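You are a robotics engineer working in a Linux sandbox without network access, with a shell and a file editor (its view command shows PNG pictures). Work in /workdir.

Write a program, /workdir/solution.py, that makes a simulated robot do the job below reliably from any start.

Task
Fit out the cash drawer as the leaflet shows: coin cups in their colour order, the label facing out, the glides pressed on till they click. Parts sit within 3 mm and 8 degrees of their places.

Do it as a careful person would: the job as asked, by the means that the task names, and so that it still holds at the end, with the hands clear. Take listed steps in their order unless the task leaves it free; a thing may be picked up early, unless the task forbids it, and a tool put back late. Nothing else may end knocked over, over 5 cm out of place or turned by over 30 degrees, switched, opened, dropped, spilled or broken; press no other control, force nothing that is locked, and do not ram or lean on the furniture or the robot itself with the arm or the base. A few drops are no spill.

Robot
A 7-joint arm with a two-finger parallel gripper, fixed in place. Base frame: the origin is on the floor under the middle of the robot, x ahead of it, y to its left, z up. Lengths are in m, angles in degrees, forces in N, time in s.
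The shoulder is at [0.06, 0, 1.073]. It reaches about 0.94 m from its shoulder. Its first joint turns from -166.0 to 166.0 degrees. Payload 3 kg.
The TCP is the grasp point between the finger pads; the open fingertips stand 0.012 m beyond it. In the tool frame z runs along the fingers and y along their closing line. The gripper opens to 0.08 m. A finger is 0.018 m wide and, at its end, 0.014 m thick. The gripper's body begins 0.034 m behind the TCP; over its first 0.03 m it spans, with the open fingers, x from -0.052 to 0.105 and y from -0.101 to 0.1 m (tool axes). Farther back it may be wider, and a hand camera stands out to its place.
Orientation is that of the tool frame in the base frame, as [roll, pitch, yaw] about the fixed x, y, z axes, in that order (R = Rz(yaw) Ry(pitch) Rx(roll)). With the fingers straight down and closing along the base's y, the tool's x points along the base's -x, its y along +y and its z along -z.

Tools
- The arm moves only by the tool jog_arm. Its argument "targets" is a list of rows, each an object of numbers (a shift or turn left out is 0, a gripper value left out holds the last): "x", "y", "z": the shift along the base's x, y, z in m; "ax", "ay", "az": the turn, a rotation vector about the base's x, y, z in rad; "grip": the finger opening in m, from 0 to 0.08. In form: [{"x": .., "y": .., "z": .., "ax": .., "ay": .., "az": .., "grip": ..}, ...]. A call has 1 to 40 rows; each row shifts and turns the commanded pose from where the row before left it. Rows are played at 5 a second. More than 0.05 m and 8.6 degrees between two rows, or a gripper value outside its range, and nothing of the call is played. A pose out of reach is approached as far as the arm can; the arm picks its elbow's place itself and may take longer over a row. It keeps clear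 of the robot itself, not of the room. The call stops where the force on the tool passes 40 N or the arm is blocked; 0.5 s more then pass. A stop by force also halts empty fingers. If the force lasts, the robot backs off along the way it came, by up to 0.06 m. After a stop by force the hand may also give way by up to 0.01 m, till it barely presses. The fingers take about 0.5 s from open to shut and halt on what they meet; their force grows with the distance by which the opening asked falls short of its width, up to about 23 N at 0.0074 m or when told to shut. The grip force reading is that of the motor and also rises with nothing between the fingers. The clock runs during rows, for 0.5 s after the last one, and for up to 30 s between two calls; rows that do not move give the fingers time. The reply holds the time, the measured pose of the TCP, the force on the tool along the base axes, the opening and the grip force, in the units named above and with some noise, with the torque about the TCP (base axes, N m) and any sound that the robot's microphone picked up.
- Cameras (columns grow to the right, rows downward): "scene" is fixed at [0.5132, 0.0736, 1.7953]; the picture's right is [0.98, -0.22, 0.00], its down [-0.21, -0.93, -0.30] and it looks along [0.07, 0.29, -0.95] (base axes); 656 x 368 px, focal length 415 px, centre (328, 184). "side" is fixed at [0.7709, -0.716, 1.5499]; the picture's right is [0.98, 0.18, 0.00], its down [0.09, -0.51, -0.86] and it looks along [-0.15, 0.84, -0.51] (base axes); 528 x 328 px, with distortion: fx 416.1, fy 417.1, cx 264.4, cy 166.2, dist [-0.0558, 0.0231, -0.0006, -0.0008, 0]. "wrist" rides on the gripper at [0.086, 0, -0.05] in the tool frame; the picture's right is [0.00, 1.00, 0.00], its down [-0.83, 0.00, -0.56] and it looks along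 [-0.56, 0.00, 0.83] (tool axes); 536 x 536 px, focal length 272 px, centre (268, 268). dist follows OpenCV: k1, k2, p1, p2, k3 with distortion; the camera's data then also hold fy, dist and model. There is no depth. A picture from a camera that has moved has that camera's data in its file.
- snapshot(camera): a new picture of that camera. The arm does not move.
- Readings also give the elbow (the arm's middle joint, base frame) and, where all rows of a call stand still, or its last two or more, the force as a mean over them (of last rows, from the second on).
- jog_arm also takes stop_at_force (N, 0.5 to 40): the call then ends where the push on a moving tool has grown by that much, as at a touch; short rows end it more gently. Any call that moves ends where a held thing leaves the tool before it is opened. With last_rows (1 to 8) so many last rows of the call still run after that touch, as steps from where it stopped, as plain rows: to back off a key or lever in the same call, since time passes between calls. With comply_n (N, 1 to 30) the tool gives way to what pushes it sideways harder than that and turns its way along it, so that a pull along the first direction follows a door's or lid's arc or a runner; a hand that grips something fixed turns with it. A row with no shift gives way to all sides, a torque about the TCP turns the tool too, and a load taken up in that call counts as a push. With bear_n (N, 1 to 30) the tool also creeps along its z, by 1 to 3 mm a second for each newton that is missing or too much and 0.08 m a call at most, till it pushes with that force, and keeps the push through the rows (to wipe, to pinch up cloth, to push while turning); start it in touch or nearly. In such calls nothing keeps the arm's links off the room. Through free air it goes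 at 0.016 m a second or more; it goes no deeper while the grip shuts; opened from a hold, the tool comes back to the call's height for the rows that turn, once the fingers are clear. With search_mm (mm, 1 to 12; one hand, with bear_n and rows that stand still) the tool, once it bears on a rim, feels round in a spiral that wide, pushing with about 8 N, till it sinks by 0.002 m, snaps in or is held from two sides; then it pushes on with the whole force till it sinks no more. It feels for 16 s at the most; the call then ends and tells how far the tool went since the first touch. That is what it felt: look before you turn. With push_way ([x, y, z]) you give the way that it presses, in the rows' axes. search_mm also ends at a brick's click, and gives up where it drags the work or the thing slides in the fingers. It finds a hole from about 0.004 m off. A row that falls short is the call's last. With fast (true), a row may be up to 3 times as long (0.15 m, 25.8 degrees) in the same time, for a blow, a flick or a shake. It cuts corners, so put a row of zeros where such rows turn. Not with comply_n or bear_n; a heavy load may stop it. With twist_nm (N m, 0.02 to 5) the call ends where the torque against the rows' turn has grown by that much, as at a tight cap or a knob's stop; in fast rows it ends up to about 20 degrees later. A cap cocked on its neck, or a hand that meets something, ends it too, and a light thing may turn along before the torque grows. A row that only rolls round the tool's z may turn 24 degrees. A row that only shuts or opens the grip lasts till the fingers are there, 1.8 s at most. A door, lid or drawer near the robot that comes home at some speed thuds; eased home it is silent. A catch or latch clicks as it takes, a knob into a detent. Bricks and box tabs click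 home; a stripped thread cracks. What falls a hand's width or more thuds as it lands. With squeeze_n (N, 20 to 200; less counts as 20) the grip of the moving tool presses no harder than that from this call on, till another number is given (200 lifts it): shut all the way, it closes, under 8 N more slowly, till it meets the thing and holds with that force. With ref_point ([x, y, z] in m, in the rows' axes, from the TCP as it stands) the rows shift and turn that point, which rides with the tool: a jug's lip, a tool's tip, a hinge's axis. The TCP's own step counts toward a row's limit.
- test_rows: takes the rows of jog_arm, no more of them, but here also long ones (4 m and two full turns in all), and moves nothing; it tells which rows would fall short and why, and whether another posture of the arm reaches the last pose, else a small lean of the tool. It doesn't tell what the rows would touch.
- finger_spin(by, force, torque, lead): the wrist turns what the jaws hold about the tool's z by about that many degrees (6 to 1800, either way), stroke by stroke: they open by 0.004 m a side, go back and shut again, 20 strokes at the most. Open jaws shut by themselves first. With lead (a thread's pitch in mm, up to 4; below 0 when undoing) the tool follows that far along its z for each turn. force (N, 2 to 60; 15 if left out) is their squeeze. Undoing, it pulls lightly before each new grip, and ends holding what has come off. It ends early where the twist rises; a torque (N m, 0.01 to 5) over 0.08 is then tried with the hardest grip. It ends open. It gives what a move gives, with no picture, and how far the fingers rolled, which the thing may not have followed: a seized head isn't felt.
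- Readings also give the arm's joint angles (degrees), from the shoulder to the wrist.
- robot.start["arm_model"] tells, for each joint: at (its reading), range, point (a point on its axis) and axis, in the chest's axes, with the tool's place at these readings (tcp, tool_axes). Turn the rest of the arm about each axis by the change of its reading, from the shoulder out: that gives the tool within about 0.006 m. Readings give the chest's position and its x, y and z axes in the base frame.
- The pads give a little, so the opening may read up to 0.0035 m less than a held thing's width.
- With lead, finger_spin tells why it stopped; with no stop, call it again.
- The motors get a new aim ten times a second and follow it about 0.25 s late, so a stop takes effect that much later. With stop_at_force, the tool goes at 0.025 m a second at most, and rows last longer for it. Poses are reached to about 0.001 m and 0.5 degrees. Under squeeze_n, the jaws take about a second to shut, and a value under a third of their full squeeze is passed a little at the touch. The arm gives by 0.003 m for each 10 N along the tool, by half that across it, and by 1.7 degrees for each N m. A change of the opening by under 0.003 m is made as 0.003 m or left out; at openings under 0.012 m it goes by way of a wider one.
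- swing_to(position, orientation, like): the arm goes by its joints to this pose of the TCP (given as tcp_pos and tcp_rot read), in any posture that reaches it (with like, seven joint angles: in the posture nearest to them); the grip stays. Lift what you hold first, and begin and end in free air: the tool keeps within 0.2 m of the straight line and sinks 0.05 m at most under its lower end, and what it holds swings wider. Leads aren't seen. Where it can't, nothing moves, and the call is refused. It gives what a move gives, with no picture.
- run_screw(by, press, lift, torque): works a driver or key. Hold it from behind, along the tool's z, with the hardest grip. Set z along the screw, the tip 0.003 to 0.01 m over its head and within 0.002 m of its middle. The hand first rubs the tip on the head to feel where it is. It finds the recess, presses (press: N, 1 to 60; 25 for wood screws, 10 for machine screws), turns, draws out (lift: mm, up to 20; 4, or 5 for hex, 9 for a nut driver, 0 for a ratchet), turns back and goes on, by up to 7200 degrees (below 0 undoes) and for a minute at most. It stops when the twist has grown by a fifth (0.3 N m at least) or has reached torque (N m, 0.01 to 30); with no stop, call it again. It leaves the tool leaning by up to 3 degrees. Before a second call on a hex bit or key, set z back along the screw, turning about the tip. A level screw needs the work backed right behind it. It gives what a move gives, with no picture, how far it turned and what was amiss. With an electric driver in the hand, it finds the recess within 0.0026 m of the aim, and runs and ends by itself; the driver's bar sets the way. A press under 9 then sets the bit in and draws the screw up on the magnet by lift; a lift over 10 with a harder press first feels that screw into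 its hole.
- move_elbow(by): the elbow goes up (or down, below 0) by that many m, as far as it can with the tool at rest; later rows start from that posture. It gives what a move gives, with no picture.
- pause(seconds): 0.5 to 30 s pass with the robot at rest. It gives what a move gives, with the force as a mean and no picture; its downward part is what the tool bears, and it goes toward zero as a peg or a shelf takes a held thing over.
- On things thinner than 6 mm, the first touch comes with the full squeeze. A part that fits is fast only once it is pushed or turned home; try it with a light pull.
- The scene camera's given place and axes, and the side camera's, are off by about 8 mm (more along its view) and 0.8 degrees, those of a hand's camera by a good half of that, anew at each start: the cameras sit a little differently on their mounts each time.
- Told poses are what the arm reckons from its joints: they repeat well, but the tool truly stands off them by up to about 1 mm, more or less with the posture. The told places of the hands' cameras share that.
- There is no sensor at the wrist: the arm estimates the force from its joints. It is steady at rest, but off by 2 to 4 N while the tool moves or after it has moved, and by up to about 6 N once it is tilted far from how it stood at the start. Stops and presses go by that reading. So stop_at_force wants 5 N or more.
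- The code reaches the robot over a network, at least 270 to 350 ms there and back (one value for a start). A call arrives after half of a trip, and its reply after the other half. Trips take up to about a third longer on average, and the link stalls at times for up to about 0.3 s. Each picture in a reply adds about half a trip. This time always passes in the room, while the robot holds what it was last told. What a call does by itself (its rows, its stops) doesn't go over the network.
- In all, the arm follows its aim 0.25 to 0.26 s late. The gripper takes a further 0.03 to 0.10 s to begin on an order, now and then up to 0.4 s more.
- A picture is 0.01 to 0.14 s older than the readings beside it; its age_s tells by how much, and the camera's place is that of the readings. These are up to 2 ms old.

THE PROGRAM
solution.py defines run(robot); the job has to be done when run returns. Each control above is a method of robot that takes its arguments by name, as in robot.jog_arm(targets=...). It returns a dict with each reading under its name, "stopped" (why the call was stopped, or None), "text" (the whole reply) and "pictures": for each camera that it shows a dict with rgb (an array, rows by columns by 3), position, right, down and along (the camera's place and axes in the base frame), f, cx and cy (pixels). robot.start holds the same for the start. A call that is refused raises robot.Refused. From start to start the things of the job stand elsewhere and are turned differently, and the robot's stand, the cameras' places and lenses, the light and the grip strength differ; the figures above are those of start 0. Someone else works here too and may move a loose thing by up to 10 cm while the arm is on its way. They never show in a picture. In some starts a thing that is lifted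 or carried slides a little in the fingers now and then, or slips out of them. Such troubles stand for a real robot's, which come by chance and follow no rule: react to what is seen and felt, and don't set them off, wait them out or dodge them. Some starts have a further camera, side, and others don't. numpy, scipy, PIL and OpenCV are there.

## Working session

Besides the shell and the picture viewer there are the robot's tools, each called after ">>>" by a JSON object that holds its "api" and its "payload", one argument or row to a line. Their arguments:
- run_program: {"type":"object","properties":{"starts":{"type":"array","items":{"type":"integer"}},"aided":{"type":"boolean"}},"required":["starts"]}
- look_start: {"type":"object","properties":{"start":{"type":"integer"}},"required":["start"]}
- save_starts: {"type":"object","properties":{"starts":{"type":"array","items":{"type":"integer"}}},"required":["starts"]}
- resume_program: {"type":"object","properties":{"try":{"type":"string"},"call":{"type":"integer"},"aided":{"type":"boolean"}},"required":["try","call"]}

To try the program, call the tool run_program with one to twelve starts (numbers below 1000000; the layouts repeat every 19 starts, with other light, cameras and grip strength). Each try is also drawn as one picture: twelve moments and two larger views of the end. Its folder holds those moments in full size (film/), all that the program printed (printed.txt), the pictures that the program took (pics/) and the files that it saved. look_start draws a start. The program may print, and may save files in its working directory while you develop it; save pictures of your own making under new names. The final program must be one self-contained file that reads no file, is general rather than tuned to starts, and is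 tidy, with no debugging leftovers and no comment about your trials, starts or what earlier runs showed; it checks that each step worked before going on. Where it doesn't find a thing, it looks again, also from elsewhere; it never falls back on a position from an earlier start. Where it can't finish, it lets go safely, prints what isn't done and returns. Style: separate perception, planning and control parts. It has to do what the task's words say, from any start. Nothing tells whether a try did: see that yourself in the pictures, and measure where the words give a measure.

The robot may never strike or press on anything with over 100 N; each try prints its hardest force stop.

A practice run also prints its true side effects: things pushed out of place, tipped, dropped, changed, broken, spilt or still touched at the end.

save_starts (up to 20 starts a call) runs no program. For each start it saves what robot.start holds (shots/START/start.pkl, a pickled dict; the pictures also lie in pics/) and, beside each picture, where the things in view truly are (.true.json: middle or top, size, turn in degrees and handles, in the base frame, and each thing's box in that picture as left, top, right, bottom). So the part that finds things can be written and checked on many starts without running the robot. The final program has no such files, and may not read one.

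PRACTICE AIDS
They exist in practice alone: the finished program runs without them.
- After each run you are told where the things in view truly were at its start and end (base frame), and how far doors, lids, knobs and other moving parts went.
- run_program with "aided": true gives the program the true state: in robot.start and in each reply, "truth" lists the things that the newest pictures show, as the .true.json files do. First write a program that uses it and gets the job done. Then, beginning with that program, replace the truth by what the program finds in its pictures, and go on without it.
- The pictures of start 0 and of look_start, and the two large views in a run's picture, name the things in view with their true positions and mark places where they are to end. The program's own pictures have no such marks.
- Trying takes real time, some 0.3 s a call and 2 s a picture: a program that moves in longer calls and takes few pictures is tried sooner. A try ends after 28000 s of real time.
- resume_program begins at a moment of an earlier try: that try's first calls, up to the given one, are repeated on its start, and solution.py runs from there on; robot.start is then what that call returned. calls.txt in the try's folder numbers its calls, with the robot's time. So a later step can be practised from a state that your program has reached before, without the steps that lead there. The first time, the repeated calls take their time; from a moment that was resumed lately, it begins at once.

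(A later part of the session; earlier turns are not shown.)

```bash
cd /workdir; cat src/00_head.py src/10_geometry.py src/20_shapes.py
```

```text
"""Fits out the cash drawer as its leaflet shows.

The program has four parts: the shapes of the things, perception (finding those shapes in
pictures), planning (grasps that the arm can reach and that touch nothing) and control (the arm
and the steps of the job).
"""

import collections
import dataclasses
import functools
import itertools
import math

import cv2
import numpy as np
from scipy.ndimage import map_coordinates
from scipy.optimize import least_squares
from scipy.spatial import ConvexHull
from scipy.spatial.transform import Rotation



class Setback(Exception):
    """A step did not work."""
# ----------------------------------------------------------------------------
# Geometry helpers.  Lengths are in mm, angles in degrees, poses are 4x4.
# ----------------------------------------------------------------------------

X, Y, Z = np.eye(3)


def pose(position=(0, 0, 0), turn=(0, 0, 0)):
    """A pose from a position and a rotation vector."""
    T = np.eye(4)
    T[:3, :3] = cv2.Rodrigues(np.radians(np.asarray(turn, float)))[0]
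    T[:3, 3] = position
    return T


def upright(x, y, z, yaw=0.0):
    return pose((x, y, z), (0, 0, yaw))


def offset(six):
    return pose(six[:3], six[3:6])


def inverse(T):
    out = np.eye(4)
    out[:3, :3] = T[:3, :3].T
    out[:3, 3] = -T[:3, :3].T @ T[:3, 3]
    return out


def apply(T, points):
    return np.asarray(points, float) @ T[:3, :3].T + T[:3, 3]


def turn_of(R):
    """The rotation vector of a rotation matrix or pose."""
    return Rotation.from_matrix(R[:3, :3]).as_rotvec(degrees=True)


def yaw_of(T):
    return math.degrees(math.atan2(T[1, 0], T[0, 0]))


def tilt_of(T):
    return math.degrees(math.acos(np.clip(T[2, 2], -1, 1)))


def levelled(T, pivot=(0, 0, 0)):
    """The upright pose with the same yaw that has the pivot at the same place."""
    return upright(*apply(T, pivot), yaw_of(T)) @ pose(-np.asarray(pivot, float))


def change(a, b):
    """The shift and the rotation vector that lead from pose a to pose b."""
    return np.r_[b[:3, 3] - a[:3, 3], turn_of(b[:3, :3] @ a[:3, :3].T)]


def steps(a, b, length, angle=7.0):
    """Poses on the straight way from a to b, no more than that length and angle apart."""
    way = change(a, b)
    count = max(1, math.ceil(max(np.linalg.norm(way[:3]) / length, np.linalg.norm(way[3:]) / angle)))
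    return [moved(a, way * (i + 1) / count) for i in range(count)]


def moved(T, six):
    """The pose shifted and turned about its own origin, along the base's axes."""
    out = offset(six) @ T
    out[:3, 3] = T[:3, 3] + six[:3]
    return out


def wrap(angle, period=360.0):
    return (angle + period / 2) % period - period / 2


def unit(v):
    v = np.asarray(v, float)
    return v / np.maximum(np.linalg.norm(v, axis=-1, keepdims=True), 1e-12)


def shifted(T, by):
    out = T.copy()
    out[:3, 3] += by
    return out


def grid(*axes):
    """All combinations of the values on the axes, one a row."""
    return np.stack(np.meshgrid(*axes, indexing="ij"), -1).reshape(-1, len(axes)).astype(float)


def span(half, step):
    n = int(round(half / step))
    return np.arange(-n, n + 1) * step


def circle(radius, z, count=24):
    turn = np.radians(np.arange(count) * 360 / count)
    return np.c_[radius * np.cos(turn), radius * np.sin(turn), np.full(count, z)]


def rounded(half_x, half_y, radius, z):
    """The corners of a level rectangle with round corners, anticlockwise."""
    arcs = apply(upright(0, 0, 0, 11.25), circle(radius / math.cos(math.radians(11.25)), z, 16))
    return arcs + np.sign(arcs) * (half_x - radius, half_y - radius, 0)


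class Shape:
    """A rigid thing as a camera sees it: edges, round flanks, and solids that hide them.

    An edge's light is 1 where its left side is the brighter one, -1 where its right side is,
    and 0 where either may be.
    """

    def __init__(self, spacing=2.0):
        self.spacing = spacing
        self.points = np.zeros((0, 3))
        self.tangents = np.zeros((0, 3))
        self.lights = np.zeros(0)
        self.flanks = []
        self.bodies = []
        self.solids = []
        self.corners = []
        self.margin = 0.7

    def _add(self, points, tangents, light):
        self.lights = np.r_[self.lights, np.full(len(points), light)]
        self.points = np.vstack([self.points, points])
        self.tangents = np.vstack([self.tangents, unit(tangents)])
        return self

    def _stations(self, length):
        n = max(2, int(length / self.spacing))
        return (np.arange(n)[:, None] + 0.5) / n

    def line(self, a, b, light=0):
        a, b = np.array(a, float), np.array(b, float)
        s = self._stations(np.linalg.norm(b - a))
        return self._add(a + s * (b - a), np.tile(b - a, (len(s), 1)), light)

    def path(self, corners, light=0, closed=False):
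        for a, b in zip(corners, list(corners[1:]) + ([corners[0]] if closed else [])):
            self.line(a, b, light)
        return self

    def ring(self, centre, radius, light=0, axes=(X, Y), arc=(0, 360)):
        n = max(int(abs(arc[1] - arc[0]) / 24), int(np.radians(abs(arc[1] - arc[0])) * radius / self.spacing))
        a = np.radians(arc[0] + (arc[1] - arc[0]) * (np.arange(n)[:, None] + 0.5) / n)
        return self._add(centre + radius * (np.cos(a) * axes[0] + np.sin(a) * axes[1]),
                         np.cos(a) * axes[1] - np.sin(a) * axes[0], light)

    def flank(self, a, b, radius, light=0, radius_b=None):
        """The two outlines of a cylinder or cone from a to b; light is 1 if it is brighter than the ground."""
        self.flanks.append((np.array(a, float), np.array(b, float), radius, radius_b or radius, light))
        return self

    def hull(self, corners):
        self.solids.append(np.unique(ConvexHull(corners).equations.round(6), axis=0))
        self.corners.append(np.asarray(corners, float))
        return self

    def body(self, corners, light=0):
        """A convex solid that shows by its silhouette; light is 1 if it is brighter than the ground."""
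        self.bodies.append((np.asarray(corners, float), light))
        return self.hull(corners)

    def block(self, low, high):
        return self.hull(grid(*zip(low, high)))

    def rod(self, a, b, radius):
        a, b = np.array(a, float), np.array(b, float)
        side = np.linalg.svd((b - a)[None])[2][1:]
        rim = circle(radius, 0, 12)[:, :2] @ side
        return self.hull(np.vstack([a + rim, b + rim]))

    def box(self, low, high):
        """A solid block with all its edges."""
        corners = grid(*zip(low, high))
        for i, j in itertools.combinations(range(8), 2):
            if np.count_nonzero(corners[i] != corners[j]) == 1:
                self.line(corners[i], corners[j])
        return self.block(low, high)

    def hides(self, points, eye, margin=-0.3):
        """Which points have one of the solids, grown by margin, between them and the eye."""
        hidden = np.zeros(len(points), bool)
        for planes in self.solids:
            at_point = points @ planes[:, :3].T + planes[:, 3] - margin
            at_eye = planes[:, :3] @ eye + planes[:, 3] - margin
            cross = at_point / np.where(at_point == at_eye, 1e-9, at_point - at_eye)
            enter = np.where(at_point > 0, np.where(at_eye > 0, 2, cross), 0).max(1)
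            leave = np.where((at_point <= 0) & (at_eye > 0), cross, 1).min(1)
            hidden |= enter < leave
        return hidden

    def distance(self, points):
        """About how far the nearest of the points is from the solids; below zero inside them."""
        return min((points @ planes[:, :3].T + planes[:, 3]).max(1).min() for planes in self.solids)

    def outline(self, eye):
        """Points, tangents and lights of all that shows from the eye."""
        points, tangents, lights = [self.points], [self.tangents], [self.lights]
        for a, b, ra, rb, light in self.flanks:
            axis = unit(b - a)
            across = (eye - a) - axis * ((eye - a) @ axis)
            cos = max(ra, rb) / max(np.linalg.norm(across), 1e-6)
            s = self._stations(np.linalg.norm(b - a))
            for side in (-1, 1) if cos < 0.8 else ():
                out = cos * unit(across) + side * math.sqrt(1 - cos ** 2) * np.cross(axis, unit(across))
                start, run = a + ra * out, b - a + (rb - ra) * out
                points.append(start + s * run)
                tangents.append(np.tile(unit(run), (len(s), 1)))
                lights.append(np.full(len(s), side * light))
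        for corners, light in self.bodies:
            ahead = unit(corners.mean(0) - eye)
            right = np.linalg.svd(ahead[None])[2][1]
            local = (corners - eye) @ np.c_[right, np.cross(right, ahead), ahead]
            rim = corners[cv2.convexHull((local[:, :2] / local[:, 2:]).astype(np.float32), returnPoints=False)[:, 0]]
            runs = np.roll(rim, -1, 0) - rim
            ends = np.cumsum(np.linalg.norm(runs, axis=1))
            s = self._stations(ends[-1])[:, 0] * ends[-1]
            side = np.searchsorted(ends, s)
            points.append(rim[side] + runs[side] - (ends[side] - s)[:, None] * unit(runs[side]))
            tangents.append(unit(runs[side]))
            lights.append(np.full(len(s), light))
        points, tangents, lights = np.vstack(points), np.vstack(tangents), np.concatenate(lights)
        shown = ~self.hides(points, eye)
        return points[shown], tangents[shown], lights[shown]
# ----------------------------------------------------------------------------
# The shapes of the things
#
# The drawer's frame lies on the table under the middle of its tray: x to the right, y to the
# rear.  A part's frame lies at the middle of its foot and has the drawer's axes once it is fitted.
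# ----------------------------------------------------------------------------

RIM, FLOOR, FRONT = 53.0, 6.0, -121.85
CELLS = (-108.0, -36.0, 36.0, 108.0)
CROSS_GUIDES, LONG_GUIDE, PIN_ROW = (-72.0, 0.0, 72.0), -46.75, 84.0
POCKET, HOLDER, SOCKETS = (89.95, -110.8), (-91.9, -123.6), (0.0, -128.2)
STUDS = [(x, y) for y in (82.8, -76.8) for x in (-155.4, 155.4)]


def drawer_shape():
    shape = Shape(2.5)
    x, y, (px, py), hx = 143.35, 99.77, POCKET, HOLDER[0]
    shape.line((-148, FRONT, RIM), (px - 9, FRONT, RIM), 1).line((px + 9, FRONT, RIM), (148, FRONT, RIM), 1)
    shape.line((-140, -y, RIM), (140, -y, RIM), -1).line((-140, y, RIM), (140, y, RIM), 1)
    shape.line((-140, 102.95, RIM), (140, 102.95, RIM), -1).line((-140, FRONT, 3.3), (140, FRONT, 3.3), 1)
    shape.path([(px + a, py + b, RIM) for a, b in
                ((-6.6, -7.4), (-15.4, -7.4), (-15.4, 7.4), (15.4, 7.4), (15.4, -7.4), (6.6, -7.4))], 1)
    shape.block((-152, FRONT, 0), (152, -y, RIM)).block((-146, y, 0), (146, 103, RIM))
    for side in (-1, 1):
        shape.line((side * 164, -97, 52.85), (side * 164, 98, 52.85), side)
        shape.line((side * x, -97, RIM), (side * x, 97, RIM), -side)
        shape.line((side * 152.1, -120, RIM), (side * 152.1, -102, RIM), side)
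        shape.line((px + side * 6.6, FRONT, 37), (px + side * 6.6, FRONT, 52))
        shape.block((side * x, -y, 0), (side * 164, 103, 52.85))
        socket = np.array([side * 32, SOCKETS[1], 0])
        shape.ring(socket + 37.15 * Z, 3.2, -1).flank(socket + 16 * Z, socket + 33 * Z, 6.7)
        shape.rod(socket + 14 * Z, socket + 36.5 * Z, 6.6)
        shape.line((hx + side * 28.2, -128.4, 17), (hx + side * 28.2, -128.4, 42))
        shape.line((hx + side * 22.75, -128.4, 20), (hx + side * 22.75, -128.4, 40))
        shape.block((hx + side * 22.75, -128.4, 15.4), (hx + side * 28.2, FRONT, 41))
        for wall in (-1, 1):
            shape.line((side * 138, LONG_GUIDE + wall * 1.3, 10), (side * 138, LONG_GUIDE + wall * 1.3, 42), wall * side)
            for guide in CROSS_GUIDES:
                shape.line((guide + wall * 1.3, side * 95, 10), (guide + wall * 1.3, side * 95, 42), -wall * side)
    for cell in CELLS:
        shape.flank((cell, PIN_ROW, 14), (cell, PIN_ROW, 36), 3.0)
    for stud in STUDS:
        shape.flank((*stud, 54), (*stud, 59), 2.25).rod((*stud, RIM), (*stud, 61), 2.25)
    return shape


def leaflet_shape():
    """The room that the leaflet and its stand take up behind the drawer."""
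    return Shape().hull([(x, y, z) for x in (-225, 225) for y, z in ((128, 0), (132, 40), (277, 322), (330, 0))])


def divider_shape(half, slots=()):
    shape = Shape(2.0)
    cuts = [-half] + [slot + side * 3.8 for slot in slots for side in (-1, 1)] + [half]
    for a, b in zip(cuts[::2], cuts[1::2]):
        shape.line((a + 1, -1, 44), (b - 1, -1, 44), 1).line((a + 1, 1, 44), (b - 1, 1, 44), -1)
        shape.line((a, -0.5, 44), (a, 0.5, 44), -1).line((b, -0.5, 44), (b, 0.5, 44), 1)
    for x, y in grid((-half, half), (-1, 1)):
        shape.line((x, y, 15), (x, y, 43))
    for slot, side, y in grid(slots, (-1, 1), (-1, 1)) if slots else ():
        shape.line((slot + side * 1.5, y, 24), (slot + side * 1.5, y, 39))
    return shape.block((-half, -1, 0), (half, 1, 44))


def weight_shape():
    shape = Shape(2.0)
    shape.ring(37 * Z, 3.15, -1).body(np.vstack([circle(7, 2), circle(7, 36.2), circle(6.2, 37)]))
    shape.ring(2 * Z, 11.3, -1, arc=(0, 180)).line((-10, -76.3, 2), (10, -76.3, 2), -1)
    shape.line((15, -70, 2), (11.3, 0, 2), -1).line((-11.3, 0, 2), (-15, -70, 2), -1)
    return shape.block((-11, -76, 0), (11, 7, 2))


def cup_shape():
    shape = Shape(2.5)
    shape.body(np.vstack([rounded(28.6, 21, 5.5, 0), rounded(30, 22, 7, 33.3)]))
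    shape.path(rounded(28.27, 20.27, 5.5, 34), -1, closed=True)
    return shape.body(grid((-1.4, 1.4), (-20, 20), (33, 45.6)))


def lock_shape():
    shape = Shape(1.5)
    shape.path([(-15, -7, 30), (15, -7, 30), (15, 7, 30), (-15, 7, 30)], closed=True).block((-15, -7, 0), (15, 7, 30))
    for x, y in grid((-15, 15), (-7, 7)):
        shape.line((x, y, 12), (x, y, 29))
    shape.box((-7.8, -1.8, 30), (7.8, 1.8, 44))
    return shape.body(apply(pose((0, -7, 18.45), (90, 0, 0)), np.vstack([circle(5.9, 0), circle(5.9, 4.6), circle(5, 5.5)])))


def label_shape():
    shape = Shape(1.5)
    shape.line((-24, -1, 38), (24, -1, 38), 1).line((-24, 1, 38), (24, 1, 38), -1)
    for x, y in grid((-25, 25), (-1, 1)):
        shape.line((x, y, 12), (x, y, 37))
    return shape.block((-25, -1, 0), (25, 1, 38))


def pull_shape():
    """The pull's frame lies midway between the tips of its pins."""
    shape = Shape(1.5)
    for x in (-32, 32):
        shape.ring((x, 0, 29.25), 3.95).flank((x, 0, 21), (x, 0, 27.5), 5.4).rod((x, 0, 20), (x, 0, 28.5), 5.3)
        shape.flank((x, 0, 12), (x, 0, 19), 2.95).rod((x, 0, 0), (x, 0, 20), 2.9)
        shape.flank((x, -7, 24.25), (x, -19, 24.25), 3.9).rod((x, 0, 24.25), (x, -24, 24.25), 3.8)
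    return shape.flank((-24, -26.1, 24.25), (24, -26.1, 24.25), 3.9).rod((-30, -26.1, 24.25), (30, -26.1, 24.25), 3.8)


def glide_shape():
    return Shape(1.5).ring(12 * Z, 6.85, 1).body(np.vstack([circle(8, 0), circle(8, 10.7), circle(6.85, 12)]))


def finger_shape(opening):
    """The two fingers, in the tool frame."""
    shape, gap = Shape(), opening / 2
    shape.margin = 0.0
    for side in (-1, 1):
        shape.block((-10, side * (gap - 0.3), -10), (10, side * (gap + 14.5), 12))
        shape.hull(np.vstack([grid((-10.5, 10.5), side * (gap + np.array([5, 15.5])), [-6]),
                              grid((-12, 12), side * (gap + np.array([13, 27])), [-24]),
                              grid((-12, 12), side * (gap + np.array([13, 29])), [-40])]))
    return shape


@functools.cache
def hand_points(opening):
    """Points on the hand wherever it could come to touch something, in the tool frame."""
    def skin(low, high, step=6.0):
        points = grid(*(np.linspace(a, b, max(2, math.ceil(abs(b - a) / step) + 1)) for a, b in zip(low, high)))
        return points[((points == low) | (points == high)).any(1)]

    gap = opening / 2
    fingers = np.vstack([skin((-9, gap, -6), (9, gap + 14, 12))]
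                        + [skin((-11, gap + out - 8, z), (11, gap + out, z - 0.1))
                           for out, z in ((17, -11), (20.5, -16), (24, -21), (27, -26))])
    return np.vstack([fingers, fingers * (1, -1, 1), skin((-23, -101, -40), (23, 101, -34)),
                      skin((68, -17, -85), (105, 17, -44)), skin((-52, -60, -85), (-30, 60, -42), 8),
                      skin((-45, -104, -150), (35, 104, -60), 25), skin((-55, -55, -300), (55, 55, -150), 40)])


DRAWER, LEAFLET = drawer_shape(), leaflet_shape()
```

```bash
cd /workdir; cat src/25_kinds.py src/30_pictures.py src/35_search.py
```

```text
@dataclasses.dataclass(eq=False)
class Kind:
    """A kind of part: how it looks, where the kit keeps it, how it is held and where it goes."""

    name: str
    shape: Shape
    store: tuple        # the side of the drawer on which its board lies: x0, x1, y0, y1
    levels: tuple       # the heights at which its foot may stand
    period: float       # the turn after which it is the same again; 0 if it is round
    places: list        # its places in the drawer
    mouth: float        # the height of its foot at which it enters its place
    grip: tuple         # the point by which it is held
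    headings: tuple     # the ways that the hand may face there
    width: float        # its width between the fingers
    tips: float         # the fingertips stay above this height on it
    sway: tuple         # how far it may be turned from the planned hold, about its own axes
    sag: float = 0.0    # how far it may lean about its x on its board

    @property
    def size(self):
        return np.ptp(np.vstack(self.shape.corners), axis=0)

    @property
    def opening(self):
        return min(80.0, max(self.width + 10, 15))


LEFT, RIGHT, AHEAD = (-480, -170, -270, 170), (175, 440, -270, 150), (-170, 170, -250, -145)
IN_SLOT, LOOSE, ALL_ROUND = (5,), (0, 6, 12, 18), tuple(range(0, 360, 10))

LONG_DIVIDER = Kind("long divider", divider_shape(142, CROSS_GUIDES), LEFT, IN_SLOT, 180, [upright(0, LONG_GUIDE, FLOOR)],
                    mouth=RIM, grip=(0, 0, 36), headings=(0, 180), width=2, tips=16, sway=(0.3, 0.2, 0.5))
CROSS_DIVIDER = Kind("cross divider", divider_shape(99), LEFT, IN_SLOT, 360, [upright(x, 0, FLOOR, 90) for x in CROSS_GUIDES],
                     mouth=RIM, grip=(-22, 0, 36), headings=(0,), width=2, tips=16, sway=(0.3, 0.2, 0.5))
WEIGHT = Kind("note weight", weight_shape(), RIGHT, LOOSE, 360, [upright(x, PIN_ROW, FLOOR) for x in CELLS],
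              mouth=39.5, grip=(0, 0, 31), headings=ALL_ROUND, width=14, tips=5, sway=(2, 2, 3))
CUP = Kind("coin cup", cup_shape(), RIGHT, LOOSE, 180, [upright(x, -73.75, FLOOR) for x in CELLS],
           mouth=RIM, grip=(0, 0, 38), headings=(90, 270), width=3, tips=15, sway=(2, 0.5, 0.5))
LOCK = Kind("lock", lock_shape(), AHEAD, IN_SLOT, 360, [upright(*POCKET, 23)],
            mouth=RIM, grip=(0, 0, 42), headings=(0, 180), width=3.6, tips=31, sway=(0.3, 0.7, 0.3))
LABEL = Kind("label", label_shape(), AHEAD, IN_SLOT, 360, [upright(*HOLDER, 18.6)],
             mouth=43.2, grip=(0, 0, 35), headings=(0, 180), width=2, tips=20, sway=(0.3, 0.5, 0.3))
PULL = Kind("pull", pull_shape(), AHEAD, IN_SLOT, 360, [upright(*SOCKETS, 17.15)],
            mouth=37.2, grip=(0, -16.5, 25), headings=(90,), width=71.8, tips=14.5, sway=(3, 1, 0.5), sag=4)
GLIDE = Kind("glide", glide_shape(), LEFT, LOOSE, 0, [upright(*stud, RIM) for stud in STUDS],
             mouth=61.5, grip=(0, 0, 12), headings=ALL_ROUND, width=16, tips=1.3, sway=(1.5, 1.5, 0))
KINDS = {kind.name: kind for kind in (LONG_DIVIDER, CROSS_DIVIDER, WEIGHT, CUP, LOCK, LABEL, PULL, GLIDE)}
# ----------------------------------------------------------------------------
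# Perception: pictures, and fitting shapes to their edges
# ----------------------------------------------------------------------------

GAMMA = 2.2


class Picture:
    """A camera picture with its pose and, for the hand camera, the hand that shows in it."""

    def __init__(self, data, tool=None, opening=None):
        self.rgb = np.asarray(data["rgb"])
        self.size = np.array(self.rgb.shape[1::-1])
        u, _, vt = np.linalg.svd(np.c_[data["right"], data["down"], data["along"]])
        self.told = np.eye(4)
        self.told[:3, :3] = u @ vt
        self.told[:3, 3] = 1000 * np.asarray(data["position"])
        self.camera = self.told
        self.focal = np.array([data["f"], data.get("fy", data["f"])])
        self.centre = np.array([data["cx"], data["cy"]]) - 0.5
        self.distortion = data.get("dist")
        self.tool, self.opening = tool, opening
        self.blockers = [] if tool is None else [(finger_shape(opening), tool)]
        self.tone = np.sqrt(self.rgb.astype(np.float32) + 8) * 16
        self.linear = (self.rgb.astype(np.float32) + 8) ** GAMMA
        self._gradients = {}

    def mounted(self, correction):
        """Applies the correction of the camera's mount."""
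        self.camera = self.told @ correction
        return self

    @property
    def eye(self):
        return self.camera[:3, 3]

    def pixels(self, local):
        """Pixels of points given in the camera's frame."""
        n = local[..., :2] / np.maximum(local[..., 2:], 1e-3)
        if self.distortion is not None:
            r2 = np.minimum((n ** 2).sum(-1, keepdims=True), 1.5)
            n = n * (1 + self.distortion[0] * r2 + self.distortion[1] * r2 ** 2)
        return n * self.focal + self.centre

    def project(self, points):
        return self.pixels(apply(inverse(self.camera), points))

    def rays(self, pixels):
        n = (np.asarray(pixels, float) - self.centre) / self.focal
        return np.concatenate([n, np.ones_like(n[..., :1])], -1) @ self.camera[:3, :3].T

    def on_level(self, pixels, z):
        """Where the rays through the pixels meet the level z."""
        rays = self.rays(pixels)
        return self.eye + rays * (z - self.eye[2]) / np.minimum(rays[..., 2:], -1e-6)

    def inside(self, pixels, border=5):
        return ((pixels > border) & (pixels < self.size - 1 - border)).all(-1)

    def shows(self, points, others=()):
        """Which points lie in the picture with neither the hand nor the other things before them."""
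        shown = self.inside(self.project(points))
        for shape, T in itertools.chain(self.blockers, others):
            back = inverse(T)
            shown[shown] = ~shape.hides(apply(back, points[shown]), apply(back, self.eye), shape.margin)
        return shown

    def colours(self, points):
        """The colours at points of the base frame."""
        px = self.project(points).astype(np.float32).reshape(-1, points.shape[-2], 2)
        return cv2.remap(self.rgb, px, None, cv2.INTER_LINEAR).reshape(points.shape).astype(np.float32)

    def gradients(self, blur):
        """Products of the colour gradients (xx, xy, yy), and the gradient of brightness."""
        if blur not in self._gradients:
            smooth = cv2.GaussianBlur(self.tone, (0, 0), blur)
            gx, gy = (cv2.Sobel(smooth, cv2.CV_32F, *d) / 8 for d in ((1, 0), (0, 1)))
            self._gradients[blur] = (np.dstack([(a * b).mean(2) for a, b in ((gx, gx), (gx, gy), (gy, gy))]),
                                     np.dstack([gx.mean(2), gy.mean(2)]))
        return self._gradients[blur]

    def contrast(self, pixels, normals, lights, blur):
        """From 0 to 1: how clearly an edge with these normals and lights passes through the pixels."""
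        px = pixels.astype(np.float32).reshape(-1, pixels.shape[-2], 2)
        g, slope = (cv2.remap(m, px, None, cv2.INTER_LINEAR).reshape(pixels.shape[:-1] + (-1,))
                    for m in self.gradients(blur))
        nx, ny = normals[..., 0], normals[..., 1]
        across = g[..., 0] * nx * nx + 2 * g[..., 1] * nx * ny + g[..., 2] * ny * ny
        clear = np.sqrt(np.maximum(across - 2 * (g[..., 0] + g[..., 2] - across), 0))
        clear = np.where(lights * (slope[..., 0] * nx + slope[..., 1] * ny) < 0, 0.1 * clear, clear)
        return clear / (clear + 6.0 / (0.8 + blur))

    def edges_near(self, pixels, normals, lights, reach):
        """For each pixel, the distance along its normal to the edge that stands out, and its strength."""
        taps = span(reach + 1.5, 0.5)
        along = normals[:, ::-1] * (1, -1)
        px = (pixels[:, None, None] + taps[:, None, None] * normals[:, None, None]
              + span(2, 1)[:, None] * along[:, None, None])
        samples = cv2.remap(self.linear, px.astype(np.float32).reshape(len(px), -1, 2), None,
                            cv2.INTER_CUBIC, borderMode=cv2.BORDER_REPLICATE)
        profile = samples.reshape(len(px), len(taps), -1, 3).mean(2)
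        rise = (profile[:, 4:] - profile[:, :-4] + profile[:, 3:-1] - profile[:, 1:-3]) / 3
        slope, taps = np.sqrt((rise ** 2).mean(2)), taps[3:-3]
        left, mid, right = slope[:, :-2], slope[:, 1:-1], slope[:, 2:]
        level = np.maximum(profile[:, 3:-3].mean(2), 1.0)
        merit = np.where((mid >= left) & (mid > right), mid, 0) * 8 / GAMMA * level ** (0.5 / GAMMA - 1)
        merit[lights[:, None] * rise[:, 1:-1].sum(2) < 0] = 0
        best = (np.sqrt(merit) * np.exp(-0.5 * (taps / (0.8 * reach)) ** 2)).argmax(1)
        left, mid, right, merit = (a[np.arange(len(px)), best] for a in (left, mid, right, merit))
        fine = 0.25 * (left - right) / np.minimum(left - 2 * mid + right, -1e-6)
        return taps[best] + np.clip(fine, -0.25, 0.25), merit


class Sighting:
    """The part of a shape's outline that shows in a picture when the shape stands at a pose."""

    def __init__(self, picture, shape, T, others=()):
        self.picture = picture
        points, tangents, lights = shape.outline(apply(inverse(T), picture.eye))
        self.total = len(points)
        shown = picture.shows(apply(T, points), others)
        self.points, self.tangents, self.lights = points[shown], tangents[shown], lights[shown]

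    def image(self, T):
        """Pixels and their normals for a pose, or for a stack of poses, in the base frame."""
        local = inverse(self.picture.camera) @ T
        R, t = np.swapaxes(local[..., :3, :3], -1, -2), local[..., None, :3, 3]
        pixels = self.picture.pixels(self.points @ R + t)
        run = self.picture.pixels((self.points + 0.1 * self.tangents) @ R + t) - pixels
        return pixels, unit(run[..., ::-1] * (1, -1))

    def scores(self, poses, blur):
        """Mean edge contrast along the outline for each pose."""
        if len(self.points) == 0:
            return np.zeros(len(poses))
        chunks = np.array_split(poses, 1 + len(poses) * len(self.points) // 200000)
        return np.concatenate([self.picture.contrast(*self.image(c), self.lights, blur).mean(1) for c in chunks])

    def match(self, T, reach):
        """Pairs the outline with the nearest edges of the picture."""
        self.pixels, self.normals = self.image(T)
        self.distance, self.strength = np.zeros(0), np.zeros(0)
        if len(self.points):
            self.distance, self.strength = self.picture.edges_near(self.pixels, self.normals, self.lights, reach)
        self.weight = np.clip((self.strength - 1.0) / 4.0, 0, 1)
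        return self

    def misfit(self, T):
        pixels = self.picture.pixels(apply(inverse(self.picture.camera) @ T, self.points))
        return ((pixels - self.pixels) * self.normals).sum(1) - self.distance


class Fit:
    """What a fit found: its parameters, their covariance, and how much of the outline lay on edges."""

    def __init__(self, x, covariance, good):
        self.x, self.covariance = x, covariance
        self.count, self.support = int(good.sum()), good.sum() / max(len(good), 1)


def fit_edges(views, placement, prior, start=None, reaches=(4, 2.5, 2)):
    """Finds the parameters that lay shapes on the pictures' edges.

    views are (picture, shape, hiding things); placement(x) gives one pose for each of them;
    prior is the spread that each parameter is expected to have about zero.
    """
    prior = np.asarray(prior, float)
    x = np.zeros(len(prior)) if start is None else np.array(start, float)
    for reach in reaches:
        seen = [Sighting(p, shape, T, others).match(T, reach)
                for (p, shape, others), T in zip(views, placement(x))]

        def misfit(at):
            return np.concatenate([s.misfit(T) for s, T in zip(seen, placement(at))])

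        trust = np.concatenate([s.weight for s in seen])
        error = misfit(x)
        J = np.stack([(misfit(x + 0.01 * e) - error) / 0.01 for e in np.eye(len(x))], 1)
        step = np.zeros(len(x))
        for scale in np.geomspace(reach / 2, reach / 4, 8):
            w = 2.0 * trust / (1 + ((error + J @ step) / scale) ** 2) ** 2
            H = J.T @ (J * w[:, None]) + np.diag(prior ** -2)
            step = -np.linalg.solve(H, J.T @ (w * error) + x / prior ** 2)
        x, error = x + step, error + J @ step
    return Fit(x, np.linalg.inv(H), (abs(error) < 1.0) & (trust > 0.2))
def sweep(pictures, shape, frame, region, levels, yaws, cell, blur, count=6, others=(), apart=(12, 12)):
    """The likeliest upright poses of a shape in a region (x0, x1, y0, y1) of a frame, by its edges.

    Gives (evidence, pose) pairs, the best first, that lie this far apart along the shape's x or y.
    """
    pad = int(np.linalg.norm(np.vstack(shape.corners)[:, :2], axis=1).max() / cell) + 3
    xs, ys = (low + cell * np.arange(-pad, int((high - low) / cell) + 1 + pad) for low, high in (region[:2], region[2:]))
    nx, ny, ground = len(xs) - 2 * pad, len(ys) - 2 * pad, grid(xs, ys, [0]).reshape(len(xs), len(ys), 3)
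    storey = max(cell, 3.0)

    @functools.cache
    def layer(picture, height):
        points = apply(frame, ground + height * storey * Z)
        shown = picture.shows(points[::2, ::2].reshape(-1, 3), others).reshape(points[::2, ::2].shape[:2])
        pixels = picture.project(points)
        runs = [(picture.project(points + 0.1 * axis) - pixels).astype(np.float32) for axis in frame[:3, :3].T]
        return pixels, runs, shown.repeat(2, 0).repeat(2, 1)[:len(xs), :len(ys)]

    @functools.cache
    def response(picture, height, heading, light):
        pixels, runs, shown = layer(picture, height)
        run = runs[2] if heading is None else math.cos(heading) * runs[0] + math.sin(heading) * runs[1]
        return np.where(shown, picture.contrast(pixels, unit(run[..., ::-1] * (1, -1)), light, blur) - 0.25, 0).astype(np.float32)

    best, choice = np.full((nx, ny), -np.inf), np.zeros((nx, ny, 2))
    for yaw in yaws:
        turn = upright(0, 0, 0, yaw)
        middle = frame @ upright(np.mean(region[:2]), np.mean(region[2:]), np.mean(levels), yaw)
        marks = []
        for picture in pictures:
            points, tangents, lights = shape.outline(apply(inverse(middle), picture.eye))
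            pick = np.unique(np.linspace(0, len(points) - 1, 90).astype(int))
            for point, tangent, light in zip(apply(turn, points[pick]), apply(turn, tangents[pick]), lights[pick]):
                half, step = divmod(round(math.atan2(tangent[1], tangent[0]) * 8 / math.pi), 8)
                heading, sense = (None, np.sign(tangent[2])) if abs(tangent[2]) > 0.7 else (step * math.pi / 8, (-1) ** half)
                marks.append((picture, point[2], heading, light * sense, *(pad + np.round(point[:2] / cell).astype(int))))
        for level in levels:
            total = np.zeros((nx, ny), np.float32)
            for picture, z, heading, light, i, j in marks:
                total += response(picture, round((level + z) / storey), heading, light)[i:i + nx, j:j + ny]
            total *= len(pictures) / len(marks)
            choice[total > best] = level, yaw
            best = np.maximum(best, total)
    found, places = [], ground[pad:pad + nx, pad:pad + ny]
    while len(found) < count and best.max() > 0:
        i, j = np.unravel_index(best.argmax(), best.shape)
        T = upright(*places[i, j, :2], *choice[i, j])
        found.append((best[i, j], frame @ T))
        best[(abs(apply(inverse(T), places)[..., :2]) < apart).all(-1)] = 0
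    return found


def settle(pictures, shape, T, prior, others=(), reaches=(4, 2.5, 2), pivot=(0, 0, 0)):
    """Refines a shape's pose; prior is its spread along and about the shape's own axes. Gives the pose and the fit."""
    about = pose(pivot)

    def placement(x):
        return [T @ about @ offset(x) @ inverse(about)] * len(pictures)

    fit = fit_edges([(picture, shape, others) for picture in pictures], placement, np.maximum(prior, 1e-3), reaches=reaches)
    return placement(fit.x)[0], fit
```

```bash
cd /workdir; cat src/40_drawer.py src/45_colours.py src/50_bench.py
```

```text
# ----------------------------------------------------------------------------
# Perception: the drawer, and the true seat of the hand camera
# ----------------------------------------------------------------------------

POSTURE_ERROR = np.repeat([0.4, 0.05], 3)


def spot_drawer(pictures, shoulder):
    """Rough poses of whatever looks like the drawer within the arm's reach, the likeliest first."""
    region = (shoulder[0] - 850, shoulder[0] + 850, shoulder[1] - 850, shoulder[1] + 850)
    found = []
    for picture in pictures:
        levels = shoulder[2] - np.arange(250, 450, 40)
        for _, T in sweep([picture], DRAWER, np.eye(4), region, levels, np.arange(0, 360, 3), 7, 1.4, count=4, apart=(15, 15)):
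            T, fit = settle([picture], DRAWER, T, (10, 10, 30, 0, 0, 3), reaches=(4, 3, 2, 2))
            if fit.support > 0.7 and fit.count > 300:
                found.append((fit.support, T))
    return [T for _, T in sorted(found, key=lambda item: -item[0])]


def sight_drawer(picture, drawer, prior, others=(), reaches=(4, 2.5, 2)):
    """Where the drawer seems to be in one picture; the fit's parameters are the camera's displacement."""
    seen = inverse(picture.camera) @ drawer

    def placement(x):
        return [picture.camera @ inverse(offset(x)) @ seen]

    fit = fit_edges([(picture, DRAWER, others)], placement, prior, reaches=reaches)
    return placement(fit.x)[0], fit


def catch_drawer(picture, guess, room):
    """Like sight_drawer, from a guess that may be off by room."""
    tries = sweep([picture], DRAWER, guess, (-room, room, -room, room), span(room, 6), span(room / 10, 1), 3, 2.0, count=3)
    sights = [sight_drawer(picture, T, np.repeat([10, 1.0], 3), reaches=(6, 4, 2.5, 2)) for _, T in tries]
    sights = [sight for sight in sights if sight[1].support > 0.55 and sight[1].count > 80]
    return max(sights, key=lambda sight: sight[1].support, default=None)


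def calibrate(sights, guess):
    """The camera mount's correction and the drawer's pose that explain (picture, seen pose, fit) best."""
    scales = [np.linalg.cholesky(np.linalg.inv(3 * fit.covariance + np.diag(POSTURE_ERROR ** 2))).T for *_, fit in sights]

    def misfit(x):
        rows = [x[:6] / (6, 6, 12, 0.6, 0.6, 0.6)]
        for (picture, seen, _), scale in zip(sights, scales):
            camera = guess @ upright(*x[6:]) @ inverse(seen) @ picture.camera
            error = inverse(camera) @ picture.told @ offset(x[:6])
            rows.append(scale @ np.r_[error[:3, 3], turn_of(error)])
        return np.concatenate(rows)

    x = least_squares(misfit, least_squares(misfit, np.zeros(10)).x, loss="soft_l1", f_scale=2.0).x
    return offset(x[:6]), guess @ upright(*x[6:])
# ----------------------------------------------------------------------------
# Perception: colours, and the leaflet
# ----------------------------------------------------------------------------

HUES = {"red": (335, 378), "yellow": (38, 70), "green": (85, 170), "blue": (195, 255)}


def colour_masks(rgb, white, least=0.35):
    """For each cup colour, which of the pixels have it."""
    hsv = cv2.cvtColor((rgb / (255 * white)).astype(np.float32).reshape(-1, 1, 3), cv2.COLOR_RGB2HSV).reshape(rgb.shape)
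    strong = (hsv[..., 1] > least) & (hsv[..., 2] > 0.08)
    return {name: strong & ((hsv[..., 0] - low) % 360 < high - low) for name, (low, high) in HUES.items()}


def surface_colours(pictures, T, points, others=()):
    """The colours at those of a thing's points that show in the pictures."""
    points = apply(T, points)
    return np.vstack([p.colours(points)[p.shows(points, others)] for p in pictures])


def read_cup_order(picture, drawer, white):
    """The cups' colours from left to right in the leaflet's drawings of the drawer, or None."""
    smooth = cv2.GaussianBlur(picture.rgb.astype(np.float32), (0, 0), 1.0)
    eye = apply(inverse(drawer), picture.eye)
    blobs = []
    for name, mask in colour_masks(smooth, white).items():
        mask = cv2.morphologyEx(mask.astype(np.uint8), cv2.MORPH_CLOSE, np.ones((3, 3)))
        _, _, stats, centres = cv2.connectedComponentsWithStats(mask)
        rays = picture.rays(centres) @ drawer[:3, :3]
        on_sheet = LEAFLET.hides(eye + 1000 * rays, eye) & (stats[:, 4] > 20) & (stats[:, 4] < 3000)
        found = [(ray[0] / ray[1], name, centre, area) for ray, centre, area in
                 zip(rays[on_sheet], centres[on_sheet], stats[on_sheet, 4])]
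        blobs.append(sorted(found, key=lambda blob: -blob[3])[:8])
    votes = collections.Counter()
    for row in itertools.product(*blobs):
        _, names, centres, areas = zip(*sorted(row, key=lambda blob: blob[0]))
        gaps = np.diff(centres, axis=0)
        pitch = np.linalg.norm(gaps.mean(0))
        even = np.linalg.norm(gaps - gaps.mean(0), axis=1).max() < 0.25 * pitch
        if even and max(areas) < 2.2 * min(areas) and pitch < 1.9 * math.sqrt(np.mean(areas)):
            votes[names] += sum(areas)
    order, weight = (votes.most_common(1) or [(None, 0)])[0]
    return order if weight > 0.75 * sum(votes.values()) else None
# ----------------------------------------------------------------------------
# Perception: the parts on the bench and in the hand
# ----------------------------------------------------------------------------

@dataclasses.dataclass(eq=False)
class Part:
    kind: Kind
    pose: np.ndarray
    colour: str = None
    fitted: bool = False


class Bench:
    """What is known of the drawer, the parts and the hand camera."""

    def __init__(self, picture):
        self.lens = inverse(picture.tool) @ picture.told
        self.mount, self.white = np.eye(4), np.ones(3)
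        self.drawer = None
        self.parts = []
        self.spots = []

    def things(self, but=None):
        return [(DRAWER, self.drawer)] + [(p.kind.shape, p.pose) for p in self.parts if p is not but]

    def spare(self, kind, colour=None):
        return [p for p in self.parts if p.kind is kind and not p.fitted and colour in (None, p.colour)]

    def balance(self, picture):
        """Takes the drawer's grey as white."""
        grey = np.median(surface_colours([picture], self.drawer, grid(span(60, 10), [-111], [RIM])), 0)
        self.white = grey / grey.mean()

    def search(self, kind, pictures, region):
        """Adds the parts of a kind that stand in a region of the drawer's frame and are not known yet."""
        missing = len(kind.places) - sum(p.kind is kind for p in self.parts)
        if missing == 0:
            return
        length = kind.size[:2].max()
        yaws = np.arange(0, 180 if kind.size[1] < 3 else kind.period or 1, 1.0 if length > 150 else 4.0)
        apart = (200, 10) if length > 150 else (14, 14)
        for evidence, T in sweep(pictures, kind.shape, self.drawer, region, kind.levels, yaws, 2.0, 1.3,
                                 missing + 4, self.things(), apart):
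            T, fit = settle(pictures, kind.shape, T, (3, 3, 3, kind.sag, 0, 4 if kind.period else 0), self.things())
            part = Part(kind, self.squared(kind, T))
            if missing and evidence > 0.12 * len(pictures) and self.believable(part, pictures, fit):
                self.parts.append(part)
                missing -= 1

    def squared(self, kind, T):
        """Stands a part on the nearest known level; a plate that looks the same both ways faces front or right."""
        local = inverse(self.drawer) @ T
        rise = min((level - local[2, 3] for level in kind.levels), key=abs)
        T = shifted(T, rise * Z) if abs(rise) < 2.5 and not kind.sag else T
        turned = abs(wrap(yaw_of(local) - yaw_of(kind.places[0]))) > 90
        return T @ upright(0, 0, 0, 180) if kind.size[1] < 3 and turned else T

    def believable(self, part, pictures, fit, known=None):
        """Whether a fit shows a part of that kind where no other one is; notes a cup's colour."""
        kind, others = part.kind, self.things(known)
        middle = apply(part.pose, [(0, 0, kind.size[2] / 2)])
        if fit.support < 0.55 or fit.count < 20 or any(s.distance(apply(inverse(T), middle)) < 3 for s, T in others[1:]):
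            return False
        if kind is CUP:
            colours = surface_colours(pictures, part.pose, grid((-24, -14, 0, 14, 24), span(16, 8), [34]), others)
            shares = {name: mask.mean() for name, mask in colour_masks(colours, self.white).items()} if len(colours) else {}
            name = max(shares, key=shares.get, default=None)
            if name is None or shares[name] < 0.4 or part.colour not in (None, name):
                return False
            part.colour = name
        if kind is GLIDE:
            top = surface_colours(pictures, part.pose, circle(4, 12, 8), others) / self.white
            return len(top) > 0 and np.median(top.min(1) / np.maximum(top.max(1), 1)) > 0.78 and np.median(top) > 90
        return True

    def refit(self, part, picture):
        """Measures a part again from near; tells whether it is still there."""
        kind, others = part.kind, self.things(part)
        loose = kind.levels is LOOSE
        prior = (*[2.0 if loose else 0.7] * 2, 0.4, kind.sag / 3, 0, (2.0 if loose else 0.5) * bool(kind.period))
        guesses = [part.pose]
        if loose:
            yaws = span(12, 3) if kind.period else [0]
            guesses += [T for _, T in sweep([picture], kind.shape, part.pose, (-24, 24, -24, 24), [0], yaws, 1.5, 2.0, 2, others)]
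        T, fit = max((settle([picture], kind.shape, T, prior, others, (6, 4, 2.5, 2), kind.grip) for T in guesses),
                     key=lambda found: found[1].support)
        if not self.believable(dataclasses.replace(part, pose=T), [picture], fit, part):
            return False
        part.pose = T
        return True

    def in_hand(self, part, picture, held):
        """The part's pose in the tool frame, from what it was before; it may have slid down since."""
        kind, found = part.kind, []
        for slide in (0, 2.5, 5, 7.5, 10) if kind.size[0] < 150 else (0,):
            T = shifted(picture.tool @ held, -slide * Z)
            found.append(settle([picture], kind.shape, T, (0.6, 0.6, 1.0, *kind.sway), (), (6, 4, 2.5, 2), kind.grip))
        T, fit = max(found, key=lambda item: item[1].support + 0.08 * (item is found[0]))
        return inverse(picture.tool) @ T if fit.support > 0.4 else held

    def drawer_in(self, picture, but=None):
        """The drawer's pose as this very picture shows it, which cancels the arm's and the camera's errors."""
        T, fit = sight_drawer(picture, self.drawer, np.repeat([0.7, 0.08], 3), self.things(but)[1:])
        return T if fit.support > 0.4 else self.drawer
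```

```bash
cd /workdir; cat src/60_planning.py src/70_arm.py src/80_job.py
```

```text
# ----------------------------------------------------------------------------
# Planning: poses that the arm reaches and that touch nothing
# ----------------------------------------------------------------------------

TWIST_RANGE = (-188.0, 98.0)
SKYLINE = 80.0


def hand_pose(position, heading, lean=0.0):
    """Fingers down, the camera looking toward the heading; a lean swings the fingertips that way."""
    return upright(*position, heading) @ pose(turn=(0, 180, 0)) @ pose(turn=(0, -lean, 0))


def grip_pose(kind, heading, lean):
    """The tool's pose in the frame of a part that it holds."""
    x, y, z = kind.grip
    tips = 12 * math.cos(math.radians(lean)) + 8 * abs(math.sin(math.radians(lean)))
    return hand_pose((x, y, max(z, kind.tips + tips)), heading, lean)


class Reach:
    """What the arm can reach, from the lengths in its model."""

    def __init__(self, start):
        model = start["arm_model"]
        axes, origin = np.array(start["chest axes"]), 1000 * np.array(start["chest position"])
        self.shoulder, elbow, wrist, tcp = 1000 * np.array([*(model["point"][i] for i in (1, 3, 4)), model["tcp"]]) @ axes + origin
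        self.length = np.linalg.norm(elbow - self.shoulder) + np.linalg.norm(wrist - elbow)
        fingers = np.array(model["tool_axes"][2]) @ axes
        self.back, self.aside = (tcp - wrist) @ fingers, np.linalg.norm(np.cross(tcp - wrist, fingers))

    def slack(self, T):
        """How much farther the arm could stretch."""
        x, y, z = apply(inverse(T), self.shoulder)
        return self.length - math.hypot(math.hypot(x, y) - self.aside, z + self.back)

    def bearing(self, position):
        return math.degrees(math.atan2(*(position - self.shoulder)[1::-1]))

    def posture(self, T):
        """Position, tilt of the fingers as a rotation vector, and twist of the last joint."""
        axis = np.cross(-Z, T[:3, 2])
        tilt = unit(axis) * math.degrees(math.atan2(np.linalg.norm(axis), -T[2, 2]))
        heading = yaw_of(pose(turn=-tilt) @ T) + 180
        middle = np.mean(TWIST_RANGE)
        return np.r_[T[:3, 3], tilt, middle + wrap(self.bearing(T[:3, 3]) - heading - middle)]

    def tool(self, posture):
        return moved(hand_pose(posture[:3], self.bearing(posture[:3]) - posture[6]), np.r_[0, 0, 0, posture[3:6]])

    def allows(self, T, slack=3.0):
        return self.slack(T) >= slack and TWIST_RANGE[0] <= self.posture(T)[6] <= TWIST_RANGE[1]


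class Planner:
    """Chooses viewpoints, grips and routes among the things on the bench."""

    def __init__(self, reach, bench):
        self.reach, self.bench = reach, bench

    def clearance(self, points, but=None):
        """The distance from points to the nearest thing."""
        least = np.inf
        for shape, T in [(LEAFLET, self.bench.drawer)] + self.bench.things(but):
            local, corners = apply(inverse(T), points), np.vstack(shape.corners)
            near = ((local > corners.min(0) - 25) & (local < corners.max(0) + 25)).all(1)
            if near.any():
                least = min(least, shape.distance(local[near]))
        return least

    def viewpoint(self, target, heading, distance, lean=0.0):
        """A pose from which the camera looks at a point of the drawer's frame, about as asked."""
        hand = hand_points(80)
        choices = grid(span(90, 10), np.arange(0, 45, 5), (0, 30, 60))
        for turn, more, back in choices[np.argsort(abs(choices) @ (1, 1.5, 1))]:
            T = self.bench.drawer @ hand_pose(target, heading + turn, lean + more)
            T = T @ pose(-apply(self.bench.lens, (distance + back) * Z))
            points = apply(T, hand)
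            if (self.reach.allows(T, 15) and points[:, 2].min() > self.bench.drawer[2, 3] + SKYLINE
                    and self.clearance(points) > 20):
                return T
        raise Setback("no viewpoint is within reach")

    def rating(self, T, part, opening):
        """The cost of a tool pose at a part; infinite if the arm can't take it or the hand would touch something."""
        if not self.reach.allows(T):
            return np.inf
        room = self.clearance(apply(T, hand_points(opening)), part) if opening else np.inf
        cost = 0.5 * max(0, 25 - self.reach.slack(T)) + 2 * max(0, 5 - room) + 0.02 * abs(self.reach.posture(T)[6])
        return cost if room > 0.5 else np.inf

    def hold(self, part, start, goal):
        """The best hold for carrying a part from a pose to a goal pose, which may be None.

        Gives the tool's pose in the part's frame and the goal turned as suits the arm, or None.
        """
        kind, best, least = part.kind, None, np.inf
        turns = np.arange(0, 360, kind.period or 10)

        @functools.cache
        def cost(at_goal, heading, lean):
            T = (goal if at_goal else levelled(start, kind.grip)) @ grip_pose(kind, heading, lean)
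            if at_goal and kind is LABEL:
                T = shifted(T, max(0.0, self.bench.drawer[2, 3] + RIM + 18 - T[2, 3]) * Z)
            return self.rating(T, part, kind.opening)

        for lean in sorted(span(40, 4), key=abs):
            for heading in kind.headings if 0.4 * abs(lean) < least else ():
                first = 0.4 * abs(lean) + cost(False, heading, lean)
                for turn in turns if first < least else ():
                    total = first + (0 if goal is None else cost(True, (heading + turn) % 360, lean))
                    if total < least:
                        best, least = (grip_pose(kind, heading, lean), goal if goal is None else goal @ upright(0, 0, 0, turn)), total
        return best

    def stopover(self, part, goal):
        """A hold and a free spot for setting a part down where it can be gripped anew for its goal."""
        first = self.hold(part, part.pose, None)
        corners = np.vstack([grid(*(np.linspace(a, b, 8) for a, b in zip(c.min(0), c.max(0)))) for c in part.kind.shape.corners])
        for spot in sorted(self.bench.spots, key=lambda spot: np.linalg.norm(spot - part.pose[:3, 3])) if first else ():
            for turn in sorted(span(180, 30), key=abs):
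                T = upright(*spot, yaw_of(part.pose) + turn)
                if (self.rating(T @ first[0], part, part.kind.opening) < 6 and self.clearance(apply(T, corners), part) > 6
                        and self.hold(part, T, goal)):
                    return first[0], T
        raise Setback(f"the {part.kind.name} can't be gripped where it is")

    def route(self, start, goal, body, length):
        """Poses that lead up, across and down to the goal, with the body's points clear of everything."""
        floor = self.bench.drawer[2, 3] + SKYLINE

        def raised(T):
            return shifted(T, max(0.0, floor - apply(T, body)[:, 2].min()) * Z)

        first, last = self.reach.posture(raised(start)), self.reach.posture(raised(goal))
        porch = np.r_[apply(self.bench.drawer, (0, -110, 0))[:2], max(first[2], last[2]), 0, 0, 0]
        for corners in ([first, last], [first, np.r_[porch, first[6]], np.r_[porch, last[6]], last]):
            across = [raised(start)] + [raised(T) for a, b in zip(corners, corners[1:]) for T in self.sweep(a, b, length)]
            if all(self.reach.slack(T) > 0 and LEAFLET.distance(apply(inverse(self.bench.drawer) @ T, body)) > 4 for T in across):
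                break
        poses = [start] + across + [goal]
        return [T for a, b in zip(poses, poses[1:]) if np.abs(change(a, b)).max() > 0.3 for T in steps(a, b, length + 2, 8)]

    def sweep(self, a, b, length):
        way = b - a
        turn = abs(way[6] - wrap(self.reach.bearing(b[:3]) - self.reach.bearing(a[:3])))
        count = max(1, math.ceil(max(np.linalg.norm(way[:3]) / length, math.hypot(turn, *way[3:6]) / 7)))
        return [self.reach.tool(a + way * (i + 1) / count) for i in range(count)]
# ----------------------------------------------------------------------------
# Control: the arm
# ----------------------------------------------------------------------------

class Arm:
    """Moves the tool and keeps the newest readings."""

    def __init__(self, robot):
        self.robot = robot
        self._read(robot.start)

    def _read(self, reply):
        self.tool = pose(1000 * np.array(reply["tcp_pos"]))
        self.tool[:3, :3] = Rotation.from_euler("xyz", reply["tcp_rot"], degrees=True).as_matrix()
        self.opening = 1000 * reply["opening"]
        self.force = np.array(reply.get("mean force", reply["force"]))
        self.joints = reply["joint angles"]
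        self.stopped = reply["stopped"]
        self.text = reply["text"]

    def follow(self, poses, **options):
        """Goes through the poses, one a row; tells whether it came to the end."""
        at = self.tool
        for first in range(0, len(poses), 40):
            rows = []
            for T in poses[first:first + 40]:
                way, at = change(at, T), T
                rows.append(dict(zip(("x", "y", "z", "ax", "ay", "az"), map(float, np.r_[way[:3] / 1000, np.radians(way[3:])]))))
            self._read(self.robot.jog_arm(targets=rows, **options))
            if self.stopped:
                return False
        return True

    def move(self, goal, length, **options):
        return self.follow(steps(self.tool, goal, length), **options)

    def grip(self, opening):
        self._read(self.robot.jog_arm(targets=[{"grip": float(np.clip(opening, 0, 80)) / 1000}]))

    def rest(self, seconds=0.5):
        self._read(self.robot.pause(seconds=seconds))

    def raise_elbow(self):
        if abs(self.joints[2]) > 20:
            self._read(self.robot.move_elbow(by=0.15))

    def picture(self, camera="wrist"):
        self.rest()
        data = self.robot.snapshot(camera=camera)["pictures"][camera]
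        return Picture(data, self.tool, self.opening) if camera == "wrist" else Picture(data)
SURVEY = [((0, -20, 30), 90, 300, 0), ((0, -150, 30), 90, 200, 0), ((150, -40, 30), 10, 230, 0),
          ((300, -50, 20), 10, 270, -15), ((290, -60, 20), 90, 280, -15), ((90, 170, 100), 90, 240, 25),
          ((-290, -60, 20), 90, 280, -15), ((-300, -50, 20), 180, 280, -15), ((-140, -40, 30), 180, 230, 15),
          ((0, -130, 30), 270, 200, -15)]


class Job:
    def __init__(self, robot):
        self.arm, self.reach = Arm(robot), Reach(robot.start)
        self.cameras = list(robot.start["pictures"])
        self.bench = Bench(self.arm.picture())
        self.planner = Planner(self.reach, self.bench)

    def travel(self, goal):
        if not self.arm.follow(self.planner.route(self.arm.tool, goal, hand_points(self.arm.opening), 40)):
            raise Setback("the arm was stopped on its way")

    def look(self, *view):
        self.travel(self.planner.viewpoint(*view))
        return self.arm.picture().mounted(self.bench.mount)

    def find_drawer(self):
        """Spots the drawer with all cameras, from several stands of the arm if need be, and confirms it from near."""
        arm, reach = self.arm, self.reach
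        ahead = reach.bearing(arm.tool[:3, 3])
        for turn in (0, -45, 45, 0, -90, 90):
            for guess in spot_drawer([arm.picture(camera) for camera in self.cameras], reach.shoulder)[:2]:
                self.bench.drawer = guess
                picture = self.look(*SURVEY[0])
                sight = catch_drawer(picture, guess, 42)
                if sight:
                    return picture, *sight
            stand = reach.posture(hand_pose(apply(upright(*reach.shoulder, ahead + turn), (330, 0, 90)), ahead + turn))
            arm.move(shifted(arm.tool, max(0.0, stand[2] - arm.tool[2, 3]) * Z), 40)
            arm.follow(self.planner.sweep(reach.posture(arm.tool), stand, 40))
        raise Setback("the drawer was not found")

    def survey(self):
        sights = [self.find_drawer()]
        pictures = [sights[0][0]]
        guess = upright(*sights[0][1][:3, 3], yaw_of(sights[0][1]))
        for view in SURVEY[1:]:
            self.bench.mount, self.bench.drawer = calibrate(sights, guess)
            self.arm.raise_elbow()
            pictures.append(self.look(*view))
            sight = catch_drawer(pictures[-1], self.bench.drawer, 15)
            if sight:
                sights.append((pictures[-1], *sight))
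        self.bench.mount, self.bench.drawer = calibrate(sights, guess)
        return pictures


def run(robot):
    Job(robot).survey()
```

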